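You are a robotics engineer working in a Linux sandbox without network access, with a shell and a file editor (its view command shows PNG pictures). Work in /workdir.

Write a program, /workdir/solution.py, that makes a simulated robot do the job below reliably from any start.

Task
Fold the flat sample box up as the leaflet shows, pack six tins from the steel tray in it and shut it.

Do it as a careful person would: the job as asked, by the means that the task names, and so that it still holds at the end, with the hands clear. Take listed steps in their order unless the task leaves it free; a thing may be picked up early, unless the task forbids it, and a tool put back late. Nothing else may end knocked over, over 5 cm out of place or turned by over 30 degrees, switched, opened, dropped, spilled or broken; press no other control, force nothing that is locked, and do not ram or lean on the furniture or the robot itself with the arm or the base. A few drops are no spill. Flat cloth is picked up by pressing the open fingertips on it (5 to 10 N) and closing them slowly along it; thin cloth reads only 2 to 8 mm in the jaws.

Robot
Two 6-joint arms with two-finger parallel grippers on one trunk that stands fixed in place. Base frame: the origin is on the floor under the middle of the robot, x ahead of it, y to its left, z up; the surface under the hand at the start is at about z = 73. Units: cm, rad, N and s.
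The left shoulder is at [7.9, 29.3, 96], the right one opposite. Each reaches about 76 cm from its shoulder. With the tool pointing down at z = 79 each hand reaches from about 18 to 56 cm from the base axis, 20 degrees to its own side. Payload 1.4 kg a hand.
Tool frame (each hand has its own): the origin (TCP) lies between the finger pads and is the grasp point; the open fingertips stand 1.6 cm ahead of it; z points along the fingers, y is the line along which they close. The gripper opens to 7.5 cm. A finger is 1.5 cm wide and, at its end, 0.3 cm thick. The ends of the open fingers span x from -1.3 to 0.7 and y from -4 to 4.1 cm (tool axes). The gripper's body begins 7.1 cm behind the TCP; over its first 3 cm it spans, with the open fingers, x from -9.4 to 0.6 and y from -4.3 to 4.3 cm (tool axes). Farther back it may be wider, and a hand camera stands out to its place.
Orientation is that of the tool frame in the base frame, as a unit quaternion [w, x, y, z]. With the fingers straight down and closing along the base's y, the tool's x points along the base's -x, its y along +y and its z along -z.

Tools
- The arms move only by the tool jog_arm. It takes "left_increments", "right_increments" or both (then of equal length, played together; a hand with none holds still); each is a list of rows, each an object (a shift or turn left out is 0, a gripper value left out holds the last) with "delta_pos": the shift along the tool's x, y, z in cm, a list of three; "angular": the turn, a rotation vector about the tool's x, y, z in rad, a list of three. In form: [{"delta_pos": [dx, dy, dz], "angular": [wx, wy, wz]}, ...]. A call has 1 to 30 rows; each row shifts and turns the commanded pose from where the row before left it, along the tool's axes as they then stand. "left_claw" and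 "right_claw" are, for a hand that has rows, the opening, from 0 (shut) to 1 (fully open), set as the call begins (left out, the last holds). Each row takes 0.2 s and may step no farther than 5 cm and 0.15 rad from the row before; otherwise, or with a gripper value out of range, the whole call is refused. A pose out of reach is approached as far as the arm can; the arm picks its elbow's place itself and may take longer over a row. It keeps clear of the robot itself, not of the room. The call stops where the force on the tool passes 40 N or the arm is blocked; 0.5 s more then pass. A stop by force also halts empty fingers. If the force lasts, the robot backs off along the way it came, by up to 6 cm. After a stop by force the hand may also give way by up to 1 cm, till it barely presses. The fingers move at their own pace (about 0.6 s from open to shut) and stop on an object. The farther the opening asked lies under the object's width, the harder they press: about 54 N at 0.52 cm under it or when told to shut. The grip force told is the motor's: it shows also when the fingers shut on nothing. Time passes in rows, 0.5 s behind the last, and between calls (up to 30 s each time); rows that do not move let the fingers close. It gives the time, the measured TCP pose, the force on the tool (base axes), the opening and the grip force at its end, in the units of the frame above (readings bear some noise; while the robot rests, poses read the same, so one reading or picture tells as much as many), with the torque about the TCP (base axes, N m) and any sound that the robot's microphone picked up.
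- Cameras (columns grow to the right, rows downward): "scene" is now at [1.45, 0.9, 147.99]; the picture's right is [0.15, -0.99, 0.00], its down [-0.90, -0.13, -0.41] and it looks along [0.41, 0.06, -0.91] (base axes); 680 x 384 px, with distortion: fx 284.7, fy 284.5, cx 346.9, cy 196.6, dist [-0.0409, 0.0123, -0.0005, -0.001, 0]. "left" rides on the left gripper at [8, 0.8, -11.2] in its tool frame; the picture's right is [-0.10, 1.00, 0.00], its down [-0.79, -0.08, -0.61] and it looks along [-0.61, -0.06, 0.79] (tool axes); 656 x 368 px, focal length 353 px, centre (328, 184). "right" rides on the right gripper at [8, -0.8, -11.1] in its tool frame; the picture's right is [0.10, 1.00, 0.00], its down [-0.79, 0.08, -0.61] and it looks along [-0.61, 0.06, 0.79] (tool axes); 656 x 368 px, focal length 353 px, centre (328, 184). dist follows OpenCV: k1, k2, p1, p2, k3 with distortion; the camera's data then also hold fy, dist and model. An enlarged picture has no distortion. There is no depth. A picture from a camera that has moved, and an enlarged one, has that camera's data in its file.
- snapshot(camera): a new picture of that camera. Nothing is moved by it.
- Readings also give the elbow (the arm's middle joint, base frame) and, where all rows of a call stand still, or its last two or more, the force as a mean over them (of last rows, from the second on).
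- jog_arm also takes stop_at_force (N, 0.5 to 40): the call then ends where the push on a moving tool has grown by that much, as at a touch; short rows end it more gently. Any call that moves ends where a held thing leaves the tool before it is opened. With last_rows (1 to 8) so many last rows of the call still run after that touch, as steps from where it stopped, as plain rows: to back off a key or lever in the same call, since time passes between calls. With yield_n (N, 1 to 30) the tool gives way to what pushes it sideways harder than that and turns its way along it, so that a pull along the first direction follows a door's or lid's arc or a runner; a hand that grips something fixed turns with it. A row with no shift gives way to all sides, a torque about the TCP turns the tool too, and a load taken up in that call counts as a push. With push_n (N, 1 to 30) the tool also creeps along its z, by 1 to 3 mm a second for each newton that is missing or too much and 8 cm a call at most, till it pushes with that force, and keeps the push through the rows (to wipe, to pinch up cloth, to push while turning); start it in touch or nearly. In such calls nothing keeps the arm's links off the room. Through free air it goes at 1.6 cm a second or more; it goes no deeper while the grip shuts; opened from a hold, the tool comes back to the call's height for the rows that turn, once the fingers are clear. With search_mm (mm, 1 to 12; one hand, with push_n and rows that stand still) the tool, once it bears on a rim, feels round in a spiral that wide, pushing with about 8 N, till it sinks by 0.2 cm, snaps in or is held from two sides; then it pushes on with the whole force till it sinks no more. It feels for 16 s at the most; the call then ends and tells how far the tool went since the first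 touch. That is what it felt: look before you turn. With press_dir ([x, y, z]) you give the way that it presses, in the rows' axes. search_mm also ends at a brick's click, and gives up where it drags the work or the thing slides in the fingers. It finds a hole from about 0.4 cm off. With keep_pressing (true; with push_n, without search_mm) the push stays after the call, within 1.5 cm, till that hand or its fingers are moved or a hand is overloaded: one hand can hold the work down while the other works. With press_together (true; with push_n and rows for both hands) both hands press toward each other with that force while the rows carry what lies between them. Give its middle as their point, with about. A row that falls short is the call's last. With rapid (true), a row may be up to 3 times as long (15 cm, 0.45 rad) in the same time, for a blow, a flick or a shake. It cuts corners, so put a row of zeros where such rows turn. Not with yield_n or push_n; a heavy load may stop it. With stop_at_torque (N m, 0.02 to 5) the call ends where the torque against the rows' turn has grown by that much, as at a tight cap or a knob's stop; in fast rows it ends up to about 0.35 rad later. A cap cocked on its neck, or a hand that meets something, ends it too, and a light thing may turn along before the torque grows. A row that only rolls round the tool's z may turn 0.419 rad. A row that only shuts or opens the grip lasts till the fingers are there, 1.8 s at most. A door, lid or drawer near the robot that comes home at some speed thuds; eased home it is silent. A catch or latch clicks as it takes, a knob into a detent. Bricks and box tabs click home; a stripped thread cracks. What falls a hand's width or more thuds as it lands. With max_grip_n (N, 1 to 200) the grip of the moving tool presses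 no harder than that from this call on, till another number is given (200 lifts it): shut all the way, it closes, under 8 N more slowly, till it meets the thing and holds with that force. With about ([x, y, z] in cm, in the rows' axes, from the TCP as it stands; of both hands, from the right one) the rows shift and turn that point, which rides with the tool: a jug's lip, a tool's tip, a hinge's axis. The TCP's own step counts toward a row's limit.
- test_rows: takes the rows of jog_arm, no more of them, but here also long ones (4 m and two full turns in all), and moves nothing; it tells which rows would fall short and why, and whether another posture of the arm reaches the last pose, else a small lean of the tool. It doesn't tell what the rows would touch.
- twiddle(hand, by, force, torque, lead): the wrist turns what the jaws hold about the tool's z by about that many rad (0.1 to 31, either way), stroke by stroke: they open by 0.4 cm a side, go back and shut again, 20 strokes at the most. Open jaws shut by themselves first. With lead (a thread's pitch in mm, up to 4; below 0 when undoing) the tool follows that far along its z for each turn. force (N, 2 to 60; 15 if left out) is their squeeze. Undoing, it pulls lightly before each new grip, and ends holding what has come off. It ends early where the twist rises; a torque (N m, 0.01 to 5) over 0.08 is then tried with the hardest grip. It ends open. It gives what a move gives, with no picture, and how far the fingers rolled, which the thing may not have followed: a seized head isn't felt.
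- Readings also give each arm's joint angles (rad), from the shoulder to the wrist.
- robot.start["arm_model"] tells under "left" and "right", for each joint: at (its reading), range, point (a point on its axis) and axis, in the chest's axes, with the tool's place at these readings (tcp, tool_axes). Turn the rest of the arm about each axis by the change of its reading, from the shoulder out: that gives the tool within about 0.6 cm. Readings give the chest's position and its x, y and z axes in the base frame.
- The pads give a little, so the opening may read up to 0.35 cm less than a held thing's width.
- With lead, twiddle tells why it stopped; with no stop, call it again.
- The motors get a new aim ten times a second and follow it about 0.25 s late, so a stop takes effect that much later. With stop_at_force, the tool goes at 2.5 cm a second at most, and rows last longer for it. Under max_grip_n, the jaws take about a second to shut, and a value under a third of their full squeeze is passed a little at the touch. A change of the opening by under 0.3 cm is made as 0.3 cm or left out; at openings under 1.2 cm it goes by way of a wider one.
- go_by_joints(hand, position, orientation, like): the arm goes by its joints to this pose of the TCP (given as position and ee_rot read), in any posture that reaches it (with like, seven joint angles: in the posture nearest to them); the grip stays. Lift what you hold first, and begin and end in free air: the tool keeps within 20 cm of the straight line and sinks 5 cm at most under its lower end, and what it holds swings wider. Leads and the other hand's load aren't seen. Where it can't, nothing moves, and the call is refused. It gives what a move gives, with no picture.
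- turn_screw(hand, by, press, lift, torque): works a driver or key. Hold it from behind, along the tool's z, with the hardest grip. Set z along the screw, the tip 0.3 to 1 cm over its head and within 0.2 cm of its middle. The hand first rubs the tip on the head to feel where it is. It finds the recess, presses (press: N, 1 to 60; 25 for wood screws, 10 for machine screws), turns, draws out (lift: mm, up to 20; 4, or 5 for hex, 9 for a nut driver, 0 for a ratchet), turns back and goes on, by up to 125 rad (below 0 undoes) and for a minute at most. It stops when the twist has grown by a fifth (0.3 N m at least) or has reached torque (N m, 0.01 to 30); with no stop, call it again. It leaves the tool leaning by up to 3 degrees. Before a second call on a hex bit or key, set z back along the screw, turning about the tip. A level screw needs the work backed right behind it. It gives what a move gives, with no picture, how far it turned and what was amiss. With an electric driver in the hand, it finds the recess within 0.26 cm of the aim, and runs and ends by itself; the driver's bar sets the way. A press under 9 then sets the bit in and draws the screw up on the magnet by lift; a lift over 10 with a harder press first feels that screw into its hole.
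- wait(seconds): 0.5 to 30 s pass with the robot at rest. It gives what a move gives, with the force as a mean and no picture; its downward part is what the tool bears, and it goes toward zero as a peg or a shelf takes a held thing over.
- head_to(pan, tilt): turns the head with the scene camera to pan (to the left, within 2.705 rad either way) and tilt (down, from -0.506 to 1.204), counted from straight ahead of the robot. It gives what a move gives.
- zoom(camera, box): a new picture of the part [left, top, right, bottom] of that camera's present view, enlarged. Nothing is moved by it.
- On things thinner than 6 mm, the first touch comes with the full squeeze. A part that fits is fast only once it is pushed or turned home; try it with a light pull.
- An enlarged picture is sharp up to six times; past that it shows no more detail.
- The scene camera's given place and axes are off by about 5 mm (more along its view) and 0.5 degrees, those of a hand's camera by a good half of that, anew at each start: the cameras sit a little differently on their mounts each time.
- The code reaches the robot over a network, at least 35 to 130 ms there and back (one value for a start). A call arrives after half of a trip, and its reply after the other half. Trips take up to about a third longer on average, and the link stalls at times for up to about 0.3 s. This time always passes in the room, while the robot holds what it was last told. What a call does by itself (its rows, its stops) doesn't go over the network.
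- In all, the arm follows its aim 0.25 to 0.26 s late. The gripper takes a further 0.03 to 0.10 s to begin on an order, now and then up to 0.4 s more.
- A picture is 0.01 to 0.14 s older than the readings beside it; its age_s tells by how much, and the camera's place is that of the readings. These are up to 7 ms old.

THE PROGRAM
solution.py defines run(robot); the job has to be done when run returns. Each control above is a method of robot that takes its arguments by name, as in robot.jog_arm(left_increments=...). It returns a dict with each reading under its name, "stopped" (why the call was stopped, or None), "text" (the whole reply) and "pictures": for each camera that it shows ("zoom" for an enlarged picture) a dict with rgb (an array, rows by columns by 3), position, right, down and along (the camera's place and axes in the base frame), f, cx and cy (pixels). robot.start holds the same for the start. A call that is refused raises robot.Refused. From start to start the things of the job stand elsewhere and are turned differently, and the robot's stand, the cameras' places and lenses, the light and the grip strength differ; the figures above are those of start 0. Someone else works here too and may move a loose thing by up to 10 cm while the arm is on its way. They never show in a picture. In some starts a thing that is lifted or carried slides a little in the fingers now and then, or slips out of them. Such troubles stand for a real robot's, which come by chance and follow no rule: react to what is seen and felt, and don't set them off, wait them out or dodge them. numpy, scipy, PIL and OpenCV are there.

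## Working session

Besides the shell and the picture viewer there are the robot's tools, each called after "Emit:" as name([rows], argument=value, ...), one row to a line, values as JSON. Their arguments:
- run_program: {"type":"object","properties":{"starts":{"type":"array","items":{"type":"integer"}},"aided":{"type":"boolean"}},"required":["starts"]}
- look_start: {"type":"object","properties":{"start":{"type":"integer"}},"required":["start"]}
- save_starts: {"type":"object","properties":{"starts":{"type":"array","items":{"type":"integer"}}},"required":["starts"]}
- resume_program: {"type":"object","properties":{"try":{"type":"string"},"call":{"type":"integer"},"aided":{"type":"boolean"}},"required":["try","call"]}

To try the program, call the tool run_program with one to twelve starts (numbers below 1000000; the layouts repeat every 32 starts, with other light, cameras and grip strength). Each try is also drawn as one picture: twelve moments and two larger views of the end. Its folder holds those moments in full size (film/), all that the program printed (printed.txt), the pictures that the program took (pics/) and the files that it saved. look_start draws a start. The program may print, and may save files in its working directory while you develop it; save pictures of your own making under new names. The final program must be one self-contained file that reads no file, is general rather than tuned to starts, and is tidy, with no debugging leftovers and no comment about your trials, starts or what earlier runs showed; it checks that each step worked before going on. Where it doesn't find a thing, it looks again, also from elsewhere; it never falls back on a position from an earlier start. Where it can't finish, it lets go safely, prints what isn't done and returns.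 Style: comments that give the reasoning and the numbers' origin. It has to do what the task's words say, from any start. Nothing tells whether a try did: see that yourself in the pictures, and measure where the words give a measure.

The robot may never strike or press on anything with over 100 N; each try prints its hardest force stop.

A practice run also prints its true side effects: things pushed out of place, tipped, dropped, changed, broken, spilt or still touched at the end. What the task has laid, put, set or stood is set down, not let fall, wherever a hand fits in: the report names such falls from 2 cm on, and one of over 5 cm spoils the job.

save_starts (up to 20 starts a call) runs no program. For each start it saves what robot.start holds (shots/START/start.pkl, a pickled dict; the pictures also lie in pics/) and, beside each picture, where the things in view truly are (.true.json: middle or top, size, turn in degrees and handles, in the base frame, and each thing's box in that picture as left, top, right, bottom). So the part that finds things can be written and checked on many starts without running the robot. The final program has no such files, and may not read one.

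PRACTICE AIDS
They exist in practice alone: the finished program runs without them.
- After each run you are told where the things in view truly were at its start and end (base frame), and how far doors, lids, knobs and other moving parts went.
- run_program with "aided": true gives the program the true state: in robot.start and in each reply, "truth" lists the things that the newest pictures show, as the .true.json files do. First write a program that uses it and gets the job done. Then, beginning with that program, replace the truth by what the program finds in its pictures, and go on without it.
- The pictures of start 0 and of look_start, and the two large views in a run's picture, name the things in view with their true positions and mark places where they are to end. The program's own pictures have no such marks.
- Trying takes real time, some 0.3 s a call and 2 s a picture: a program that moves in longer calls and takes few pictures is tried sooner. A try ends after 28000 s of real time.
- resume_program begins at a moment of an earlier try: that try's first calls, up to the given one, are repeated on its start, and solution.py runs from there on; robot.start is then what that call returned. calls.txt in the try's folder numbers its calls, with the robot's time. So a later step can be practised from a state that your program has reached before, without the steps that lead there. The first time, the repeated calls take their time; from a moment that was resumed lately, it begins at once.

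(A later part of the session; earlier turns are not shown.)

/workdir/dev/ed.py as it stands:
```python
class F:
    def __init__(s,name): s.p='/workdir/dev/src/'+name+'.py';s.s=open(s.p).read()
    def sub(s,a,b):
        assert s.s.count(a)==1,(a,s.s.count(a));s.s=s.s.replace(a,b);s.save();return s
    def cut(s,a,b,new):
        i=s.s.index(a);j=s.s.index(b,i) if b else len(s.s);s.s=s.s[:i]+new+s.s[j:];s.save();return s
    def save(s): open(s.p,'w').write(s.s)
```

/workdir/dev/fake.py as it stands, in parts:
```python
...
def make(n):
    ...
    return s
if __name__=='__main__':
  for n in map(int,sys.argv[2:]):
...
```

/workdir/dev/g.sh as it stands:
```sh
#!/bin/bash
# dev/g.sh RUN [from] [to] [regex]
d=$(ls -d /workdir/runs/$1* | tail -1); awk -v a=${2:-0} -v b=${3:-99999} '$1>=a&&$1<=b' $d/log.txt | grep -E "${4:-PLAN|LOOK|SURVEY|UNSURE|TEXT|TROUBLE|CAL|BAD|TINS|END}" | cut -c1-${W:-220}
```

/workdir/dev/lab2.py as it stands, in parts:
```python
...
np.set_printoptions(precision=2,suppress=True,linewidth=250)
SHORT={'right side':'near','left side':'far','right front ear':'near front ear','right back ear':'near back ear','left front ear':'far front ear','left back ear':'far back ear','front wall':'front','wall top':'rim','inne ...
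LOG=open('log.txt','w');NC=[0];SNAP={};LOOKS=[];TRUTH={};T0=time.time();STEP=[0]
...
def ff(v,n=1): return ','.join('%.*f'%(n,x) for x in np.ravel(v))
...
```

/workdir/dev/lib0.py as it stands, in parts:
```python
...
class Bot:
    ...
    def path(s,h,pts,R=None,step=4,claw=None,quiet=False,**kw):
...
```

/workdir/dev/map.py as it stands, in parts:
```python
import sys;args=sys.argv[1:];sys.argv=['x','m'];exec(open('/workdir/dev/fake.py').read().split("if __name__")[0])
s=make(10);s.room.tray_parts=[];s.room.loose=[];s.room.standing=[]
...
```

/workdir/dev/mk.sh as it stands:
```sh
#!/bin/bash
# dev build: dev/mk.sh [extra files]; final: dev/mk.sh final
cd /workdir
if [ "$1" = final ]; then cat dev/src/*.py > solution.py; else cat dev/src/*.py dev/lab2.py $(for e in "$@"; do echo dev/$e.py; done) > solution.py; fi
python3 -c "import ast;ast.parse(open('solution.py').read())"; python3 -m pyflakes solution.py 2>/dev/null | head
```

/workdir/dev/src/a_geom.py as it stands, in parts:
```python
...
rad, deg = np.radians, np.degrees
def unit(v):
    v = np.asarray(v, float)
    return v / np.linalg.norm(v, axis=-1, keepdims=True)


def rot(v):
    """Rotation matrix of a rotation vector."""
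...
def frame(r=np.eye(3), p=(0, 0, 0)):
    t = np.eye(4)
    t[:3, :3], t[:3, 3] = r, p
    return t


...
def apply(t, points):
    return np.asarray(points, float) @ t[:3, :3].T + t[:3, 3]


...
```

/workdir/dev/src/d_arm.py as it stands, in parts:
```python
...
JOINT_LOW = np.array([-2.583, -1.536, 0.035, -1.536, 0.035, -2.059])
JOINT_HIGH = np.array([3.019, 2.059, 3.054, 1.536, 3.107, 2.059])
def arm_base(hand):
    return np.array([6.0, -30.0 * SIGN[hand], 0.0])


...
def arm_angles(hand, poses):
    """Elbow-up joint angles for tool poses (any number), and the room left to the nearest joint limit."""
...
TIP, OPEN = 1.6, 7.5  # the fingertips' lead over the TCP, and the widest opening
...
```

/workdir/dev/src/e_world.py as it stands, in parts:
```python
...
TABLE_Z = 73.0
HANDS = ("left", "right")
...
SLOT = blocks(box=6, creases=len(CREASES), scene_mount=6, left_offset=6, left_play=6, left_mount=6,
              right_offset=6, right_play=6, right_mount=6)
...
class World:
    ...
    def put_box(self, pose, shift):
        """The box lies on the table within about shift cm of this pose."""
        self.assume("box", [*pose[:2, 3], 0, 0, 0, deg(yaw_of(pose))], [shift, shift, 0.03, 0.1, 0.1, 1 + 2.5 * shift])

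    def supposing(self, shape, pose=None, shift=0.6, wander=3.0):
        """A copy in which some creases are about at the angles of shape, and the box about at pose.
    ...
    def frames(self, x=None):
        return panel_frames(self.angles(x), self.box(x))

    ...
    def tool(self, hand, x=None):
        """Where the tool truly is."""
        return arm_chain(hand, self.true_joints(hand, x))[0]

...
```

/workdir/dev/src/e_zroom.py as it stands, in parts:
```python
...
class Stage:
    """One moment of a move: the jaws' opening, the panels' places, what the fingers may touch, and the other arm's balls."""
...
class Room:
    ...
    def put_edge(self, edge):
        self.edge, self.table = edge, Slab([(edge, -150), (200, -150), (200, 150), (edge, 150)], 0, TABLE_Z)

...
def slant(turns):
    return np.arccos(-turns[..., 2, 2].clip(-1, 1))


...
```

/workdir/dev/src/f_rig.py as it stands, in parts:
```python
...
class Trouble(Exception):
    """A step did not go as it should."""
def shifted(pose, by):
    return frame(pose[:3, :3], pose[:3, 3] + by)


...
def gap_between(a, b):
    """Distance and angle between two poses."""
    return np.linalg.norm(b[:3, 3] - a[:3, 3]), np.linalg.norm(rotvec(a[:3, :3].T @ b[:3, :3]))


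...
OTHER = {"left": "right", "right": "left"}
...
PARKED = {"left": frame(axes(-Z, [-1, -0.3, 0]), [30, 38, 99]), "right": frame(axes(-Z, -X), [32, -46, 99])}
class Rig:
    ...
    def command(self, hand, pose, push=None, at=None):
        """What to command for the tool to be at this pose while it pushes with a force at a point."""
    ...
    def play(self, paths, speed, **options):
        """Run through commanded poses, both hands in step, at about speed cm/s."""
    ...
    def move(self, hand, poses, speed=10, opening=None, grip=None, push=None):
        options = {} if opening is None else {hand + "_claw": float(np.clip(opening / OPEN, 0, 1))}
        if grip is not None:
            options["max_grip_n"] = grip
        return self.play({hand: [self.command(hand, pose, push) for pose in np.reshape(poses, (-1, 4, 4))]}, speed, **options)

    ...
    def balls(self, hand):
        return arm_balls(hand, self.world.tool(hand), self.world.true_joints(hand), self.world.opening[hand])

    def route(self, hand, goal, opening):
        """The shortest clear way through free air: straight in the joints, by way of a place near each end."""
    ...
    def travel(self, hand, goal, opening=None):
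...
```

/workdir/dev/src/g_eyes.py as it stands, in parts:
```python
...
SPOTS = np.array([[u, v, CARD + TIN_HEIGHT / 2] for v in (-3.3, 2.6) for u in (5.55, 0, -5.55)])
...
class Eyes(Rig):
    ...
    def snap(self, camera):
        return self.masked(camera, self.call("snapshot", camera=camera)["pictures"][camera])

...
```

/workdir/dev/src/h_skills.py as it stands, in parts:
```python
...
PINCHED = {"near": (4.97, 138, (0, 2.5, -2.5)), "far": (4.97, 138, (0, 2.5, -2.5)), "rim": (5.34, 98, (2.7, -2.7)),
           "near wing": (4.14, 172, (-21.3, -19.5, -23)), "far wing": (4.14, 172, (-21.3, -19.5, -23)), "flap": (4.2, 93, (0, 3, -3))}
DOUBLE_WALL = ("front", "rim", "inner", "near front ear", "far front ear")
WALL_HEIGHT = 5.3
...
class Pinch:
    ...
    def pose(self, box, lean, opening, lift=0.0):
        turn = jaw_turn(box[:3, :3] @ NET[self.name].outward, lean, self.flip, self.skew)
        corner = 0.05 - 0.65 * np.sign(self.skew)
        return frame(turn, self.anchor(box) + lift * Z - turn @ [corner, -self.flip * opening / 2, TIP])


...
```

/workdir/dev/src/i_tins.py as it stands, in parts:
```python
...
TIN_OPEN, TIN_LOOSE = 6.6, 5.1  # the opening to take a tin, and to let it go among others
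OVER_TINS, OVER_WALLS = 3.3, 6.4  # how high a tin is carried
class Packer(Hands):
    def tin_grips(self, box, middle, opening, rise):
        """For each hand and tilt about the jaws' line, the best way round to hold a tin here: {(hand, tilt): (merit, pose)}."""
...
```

```bash
cd /workdir; pkill -f dev/fake.py; python3 - <<'E'
import sys;sys.path.insert(0,'dev')
from ed import F
f=F('e_world')
f.sub('''            for scale in (0.6, 0.4, 0.3, 0.25, 0.25):
                # Neighbouring points share their errors, hence a noise of over a pixel.
                trust = 1 / (1 + ((slope @ step - offset) / (scale * reach)) ** 2) ** 2 / (0.6 * reach) ** 2
''','''            for scale in (1.0, 0.6, 0.4, 0.3, 0.25):
                # Neighbouring points share their errors, hence a noise of as much as 1.8 pixels.
                trust = (1 + ((slope @ step - offset) / (scale * reach)) ** 2) ** (-1 if turn < 4 else -2) / 1.8 ** 2
''')
f=F('d_arm')
f.sub('''def arm_angles(hand, poses):
    """Elbow-up joint angles for tool poses (any number), and the room left to the nearest joint limit."""''','''def arm_angles(hand, poses, offset=0.0):
    """Elbow-up joint angles for tool poses (any number), and the room left to the nearest joint limit.

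    The limits also hold for the joints' readings, which are less than the angles by the offset.
    """''')
f.sub('''    room = np.minimum(q - JOINT_LOW, JOINT_HIGH - q).min(-1)
''','''    room = np.minimum(q - JOINT_LOW - np.maximum(offset, 0), JOINT_HIGH + np.minimum(offset, 0) - q).min(-1)
''')
f=F('e_zroom')
f.sub('''        self.put_edge(0)
''','''        self.put_edge(0)
        self.offsets = dict.fromkeys(HANDS, 0.0)  # of the arms' joints
''')
f.sub('''    def spare(self, hand''','''    def reach(self, hand, poses):
        return arm_angles(hand, poses, self.offsets[hand])

    def spare(self, hand''')
f.sub('q, room = arm_angles(hand, poses)','q, room = self.reach(hand, poses)')
f=F('f_rig')
f.sub('q, room = arm_angles(hand, frames_of','q, room = self.room.reach(hand, frames_of')
f.cut('''            if self.route(hand, PARKED''','''        raise Trouble(f"no clear way to park''','''            with suppress(Trouble):
                if self.route(hand, PARKED[hand], self.world.opening[hand]):
                    return self.travel(hand, PARKED[hand])
                self.draw_back(hand, here)
''')
f.sub('''    def park(self, hand):''','''    def draw_back(self, hand, pose):
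        """Withdraw by 5 cm: along the fingers and up, or as nearly so as the arm can."""
        inward = unit((arm_base(hand) - pose[:3, 3]) * [1, 1, 0])
        ends = [shifted(pose, 5 * unit(way)) for way in (0.4 * Z - pose[:3, 2], -pose[:3, 2], Z, Z + 0.6 * inward, Z - 0.6 * inward, Z + 1.5 * inward)]
        self.move(hand, max(ends, key=lambda end: min(self.room.reach(hand, end)[1], 0.05)), speed=7)

    def park(self, hand):''')
f.sub('it first rises.','it first draws back.')
f=F('h_skills')
f.sub('q, room = arm_angles(hand, poses)','q, room = self.room.reach(hand, poses)')
f.cut('''            tool = self.world.tool(hand)
            if self.held.pop''','''    def arrange''','''            tool, opening = self.world.tool(hand), self.world.opening[hand]
            self.held.pop(hand, None)
            if gap_between(tool, PARKED[hand])[0] > 5:
                with suppress(Trouble):
                    self.move(hand, [tool] * 3, opening=opening + 1.6 if opening > 0.1 else 0)
                with suppress(Trouble):
                    self.draw_back(hand, tool)

''')
f=F('g_eyes')
f.cut('''        q, room = arm_angles(hand, poses)''','''    def approach''','''        q, room = arm_angles(hand, poses)
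        keep = (room > 0.25) & (poses[:, 2, 3] > TABLE_Z + 11)  # till then the tips may be 2.5 cm off
        poses, q = poses[keep], q[keep] * [1, 1, 1, 1, 1, 0.6]
        clear = self.room.spare(hand, poses[:, None], [Stage(OPEN, self.world.frames(), other=self.balls(OTHER[hand]))]) > 1.5
        poses, q, before = poses[clear], q[clear], self.world
        for _ in range(min(3, len(poses))):
            merit = cdist(q, seen).min(1) if seen else -np.abs(q[:, 5]) / 2
            k = np.argmax(merit - 0.8 * slant(poses[:, :3, :3]) + self.random.uniform(0, 0.15, len(q)))
            self.travel(hand, poses[k], OPEN)
            view, world = self.snap(hand), self.world
            # The errors may be beyond one fit's reach, so it begins from several guesses.
            guesses = self.random.multivariate_normal(world.x, world.cov, 8)
            fit = max((world.fit(view, guess) for guess in (world.x, *guesses)), key=lambda fit: fit.score)
            if not fit.good or len(fit.found) < 0.75 * len(fit.expected):
                self.world = before
                raise Trouble(f"the {hand} hand's camera does not see the box as the head's did")
            self.world = fit.world
            seen.append(q[k])
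        self.room.offsets[hand] = rad(self.world.x[SLOT[hand + "_offset"]])
        self.calibrated.add(hand)

''')
f.sub('''        self.head = None
''','''        self.random = np.random.default_rng(0)
        self.head = None
''')
E
dev/mk.sh stop; cat > /tmp/t3.py <<'E'
import sys;sys.argv=['x','m'];exec(open('/workdir/dev/fake.py').read().split("if __name__")[0])
s=make(3);s.world=s.world.supposing({'near':89,'far':89,'front':89,'rim':87,'inner':92,'near front ear':90,'far front ear':90,'near back ear':93,'far back ear':93,'near wing':93,'far wing':93,'flap':48})
for h in HANDS: s.play({h:[s.command(h,PARKED[h])]},20)
B=frame(rot(Z*rad(6)),[42.5,-21,73]);s.world.put_box(B,.1)
for t in s.room.loose: print(ff(t[:2],0),[(h[0],k,round(v[0],1)) for (h,k),v in s.tin_grips(B,t,TIN_OPEN,5).items()])
for B in (B,frame(rot(Z*rad(6)),[42.5,-12,73]),frame(rot(Z*rad(30)),[42.5,-12,73])):
  print()
  for k,sp in enumerate(SPOTS):
    s.room.packed=list(np.delete(SPOTS,k,0));print(ff(sp[:2],0),[(h[0],k) for (h,k),v in s.tin_grips(B,apply(B,sp),TIN_LOOSE,OVER_WALLS).items()])
E
python3 /tmp/t3.py | tr -d "'" | sed 's/np.float64//g;s/, /,/g'
```

```text
51,26 [(l,0,(0.2)),(l,15,(-0.2)),(l,-15,(-0.0)),(l,28,(-0.4)),(l,-28,(-0.4)),(l,-40,(-0.6))]
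57,31 [(l,0,(0.2)),(l,15,(-0.1)),(l,-15,(-0.1)),(l,-28,(-0.3)),(l,-40,(-0.6))]
57,21 [(l,0,(0.2)),(l,15,(0.0)),(l,-15,(-0.1)),(l,28,(-0.3)),(l,-28,(-0.3)),(l,-40,(-0.5))]
62,26 [(l,15,(-0.1)),(l,-28,(-0.3)),(l,-40,(-0.5))]
62,15 [(l,-28,(-0.3)),(l,-40,(-0.6))]
68,21 [(l,-40,(-0.6))]

6,-3 [(r,-28)]
0,-3 [(r,0),(r,-15),(r,-28),(r,-40)]
-6,-3 [(r,0),(r,15),(r,-15),(r,-28)]
6,3 [(r,-28)]
0,3 [(r,0),(r,-15),(r,-28)]
-6,3 [(r,0),(r,15),(r,-15),(r,-28)]

6,-3 [(r,-28)]
0,-3 [(r,0),(r,-15),(r,-28),(l,-40),(r,-40)]
-6,-3 [(r,0),(r,15),(r,-15),(l,-28),(r,-28)]
6,3 [(r,-28)]
0,3 [(r,0),(r,-15),(l,-28),(r,-28)]
-6,3 [(r,0),(r,15),(l,-15),(r,-15),(l,-28),(r,-28)]

6,-3 [(r,-15),(r,-28)]
0,-3 [(r,0),(r,-15),(r,-28),(r,-40)]
-6,-3 [(r,0),(r,15),(r,-15),(r,-28)]
6,3 [(r,-28)]
0,3 [(r,0),(r,-15),(r,-28)]
-6,3 [(r,0),(r,-15),(r,-28)]
```

Emit:
run_program(starts=[12], aided=true)

```text
start 12: the program ran to its end; ended at 251 s after 165 calls; force stops 0; side effects: none; picture: runs/056_start12/film.png
truly, at the start (base frame, cm): flat sample box middle [47.9, -20.1, 73.1], turned -178.0 degrees; tin middle [58.6, 20.4, 74.5], turned -35.0 degrees; flat sample box inside top [47.9, -20.3, 73.3], turned -178.0 degrees; tin middle [45.5, 9.6, 74.5], turned -104.0 degrees; tin middle [60.3, 13.0, 74.5], turned -12.0 degrees; tin middle [43.8, 17.0, 74.5], turned -127.0 degrees; tin middle [51.2, 18.7, 74.5], turned -81.0 degrees; tin middle [52.9, 11.3, 74.5], turned -58.0 degrees; flat sample box right front ear middle [35.4, -10.4, 73.1], turned to -0.0 degrees (shut 90.0, open 0.0); flat sample box right side middle [35.7, -20.6, 73.1], turned to 0.0 degrees (shut 90.0, open 0.0); flat sample box front wall middle [47.5, -10.0, 73.1], turned to -0.0 degrees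 (shut 90.0, open 0.0); flat sample box wall top middle [47.3, -7.2, 73.1], turned to -0.0 degrees (shut 90.0, open 0.0); flat sample box inner wall middle [47.2, -4.5, 73.1], turned to -0.0 degrees (shut 90.0, open 0.0); flat sample box right back ear middle [36.2, -30.7, 73.1], turned to 0.0 degrees (shut 90.0, open 0.0); flat sample box back wall middle [48.3, -30.2, 73.1], turned to -0.0 degrees (shut 90.0, open 0.0); flat sample box left front ear middle [59.5, -9.4, 73.1], turned to -0.0 degrees (shut 90.0, open 0.0)
truly, at the end (base frame, cm): flat sample box middle [43.0, -20.6, 73.1], turned -174.0 degrees; tin middle [58.6, 20.4, 74.5], turned -35.0 degrees; flat sample box inside top [43.1, -20.7, 73.3], turned -174.0 degrees; tin middle [45.5, 9.6, 74.5], turned -104.0 degrees; tin middle [60.3, 13.0, 74.5], turned -12.0 degrees; tin middle [43.8, 17.0, 74.5], turned -127.0 degrees; tin middle [51.2, 18.7, 74.5], turned -81.0 degrees; tin middle [52.9, 11.3, 74.5], turned -58.0 degrees; flat sample box right lid wing middle [34.2, -41.7, 73.2], turned to 0.1 degrees (shut 90.0, open 0.0); flat sample box right back ear middle [33.9, -31.7, 75.5], turned to -4.3 degrees (shut 90.0, open 0.0); flat sample box lid middle [45.2, -40.2, 73.1], turned to 0.0 degrees (shut 90.0, open 0.0); flat sample box lid flap middle [46.2, -49.3, 73.2], turned to 0.0 degrees (shut 90.0, open 0.0); flat sample box back wall middle [44.1, -30.6, 73.1], turned to 0.0 degrees (shut 90.0, open 0.0); flat sample box right side middle [33.0, -21.7, 75.6], turned to 78.6 degrees (shut 90.0, open 0.0); flat sample box left lid wing middle [56.2, -39.3, 73.2], turned to 0.0 degrees (shut 90.0, open 0.0); flat sample box left back ear middle [54.3, -29.4, 75.5], turned to -5.2 degrees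 (shut 90.0, open 0.0)
truly, parts that move: flat sample box right front ear turns from 90 (shut) to 0 (open) degrees: -0 at the start, -15.8 to 0.1 on the way, -4.2 at the end; flat sample box right side turns from 90 (shut) to 0 (open) degrees: 0 at the start, 0 to 144.4 on the way, 78.6 at the end; flat sample box front wall turns from 90 (shut) to 0 (open) degrees: -0 at the start, -0 to 0.9 on the way, 0.3 at the end; flat sample box wall top turns from 90 (shut) to 0 (open) degrees: -0 at the start, -0.1 to -0 on the way, -0.1 at the end; flat sample box inner wall turns from 90 (shut) to 0 (open) degrees: -0 at the start, -0 to -0 on the way, -0 at the end; flat sample box right back ear turns from 90 (shut) to 0 (open) degrees: 0 at the start, -16 to 0.1 on the way, -4.3 at the end; flat sample box back wall turns from 90 (shut) to 0 (open) degrees: -0 at the start, -0 to 0.2 on the way, 0 at the end; flat sample box left front ear turns from 90 (shut) to 0 (open) degrees: -0 at the start, -17 to 0.2 on the way, -5.1 at the end
Failed at stop. Not done: folding the far back ear in; folding the near back ear in; folding the far front ear in; folding the near front ear in; doubling the front wall; locking the tabs; folding the far wing in; folding the near wing in; folding the flap in; pressing the far back ear home; pressing the near back ear home; packing the tins; shutting the lid.
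```

```bash
cd /workdir && wc -l dev/src/*.py && W=220 dev/g.sh 056 | head -150
```

```text
    62 dev/src/a_geom.py
   117 dev/src/b_card.py
   144 dev/src/c_view.py
   104 dev/src/d_arm.py
   225 dev/src/e_world.py
   116 dev/src/e_yfind.py
   170 dev/src/e_zroom.py
   227 dev/src/f_rig.py
   192 dev/src/g_eyes.py
   589 dev/src/h_skills.py
   147 dev/src/i_tins.py
   188 dev/src/j_job.py
  2281 total
4 SURVEY  312/320 w21/1049 s297 box 48.7,-19.7,2.4 47.9,-20.1,2.0 
5 TINS 6 edge 30.5 tray 53,15,13 stand ['71,-53,102,1'] loose 6 packed []
5 PLAN drag right at 0,0,2 z -0.0,-0.0,-1.0 to 41.0,-21.0,2.4
12 CAL r 127/135 w4/469 s116 box 47.0,-19.9,1.9 47.9,-20.1,2.0 
24 SURVEY  311/311 w21/1070 s303 box 42.5,-20.3,4.0 43.5,-20.6,4.0 
25 TINS 6 edge 28.8 tray 51,15,13 stand ['69,-52,96,1'] loose 6 packed []
25 PLAN near right along 0 flip 1 skew 0 back 2.1 top 44
38 LOOK r 73/74 w5/287 s68 box 42.4,-20.3,3.1 43.6,-20.5,4.0 near=17/15
38 PLAN near right along -2.5 flip 1 skew 0 back 2.2 top 79
48 LOOK r 69/70 w2/262 s68 box 43.8,-20.3,2.2 45.3,-20.3,3.0 near=32/29
48 PLAN near right along 0 flip 1 skew 0 back 2.7 top 120
59 LOOK r 75/80 w4/267 s71 box 43.9,-20.2,2.1 45.3,-20.3,3.0 near=57/56
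59 PLAN near right along 0 flip 1 skew 0 back 4.2 top 120
70 LOOK r 86/94 w5/292 s80 box 43.9,-20.4,2.0 45.3,-20.3,3.0 near=61/61
70 PLAN near right along 2.5 flip -1 skew 12 back 4.5 top 138
87 LOOK r 41/42 w4/321 s40 box 43.5,-20.3,2.8 44.8,-20.3,3.0 near=81/81 nearF=-6/-4 nearB=-8/-4
87 PLAN slide right at -10,0,4 z 0.2,0.0,-1.0 | at -11,0,8 z 0.2,0.0,-1.0 to 41.0,-21.0,6.0
97 SURVEY  301/315 w32/963 s277 box 41.7,-20.4,6.0 42.9,-20.6,6.0 near=79/79 nearF=-5 nearB=-4/-4
98 TINS 6 edge 28.5 tray 51,15,13 stand ['69,-51,95,1'] loose 6 packed []
98 PLAN far right along 0 flip -1 skew 0 back 2.1 top 44
111 LOOK r 82/82 w4/325 s82 box 41.3,-20.5,6.2 42.8,-20.6,6.0 far=20/18 near=80 nearF=-3 nearB=-4
111 PLAN far right along 0 flip -1 skew 0 back 2.2 top 83
122 LOOK r 83/84 w4/319 s82 box 41.3,-20.5,6.2 42.8,-20.6,6.0 far=37/36 near=80 nearF=-3 nearB=-4
122 PLAN far right along 0 flip -1 skew 0 back 2.9 top 120
134 LOOK r 82/84 w5/312 s80 box 41.3,-20.6,6.0 42.7,-20.6,6.0 far=57/57 near=81/79 nearF=-3 nearB=-4
134 PLAN far right along 0 flip -1 skew 0 back 4.2 top 120
146 LOOK r 86/86 w5/332 s86 box 41.4,-20.6,6.0 42.8,-20.6,6.0 far=60/60 near=80/79 nearF=-3 nearB=-4
146 PLAN far right along 0 flip -1 skew 0 back 4.4 top 138
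162 LOOK r 72/72 w4/306 s72 box 41.5,-20.5,6.0 43.0,-20.6,6.0 far=82/83 farF=-8/-5 farB=-8/-5 near=80/79 nearF=-3 nearB=-4
165 END real=514
```

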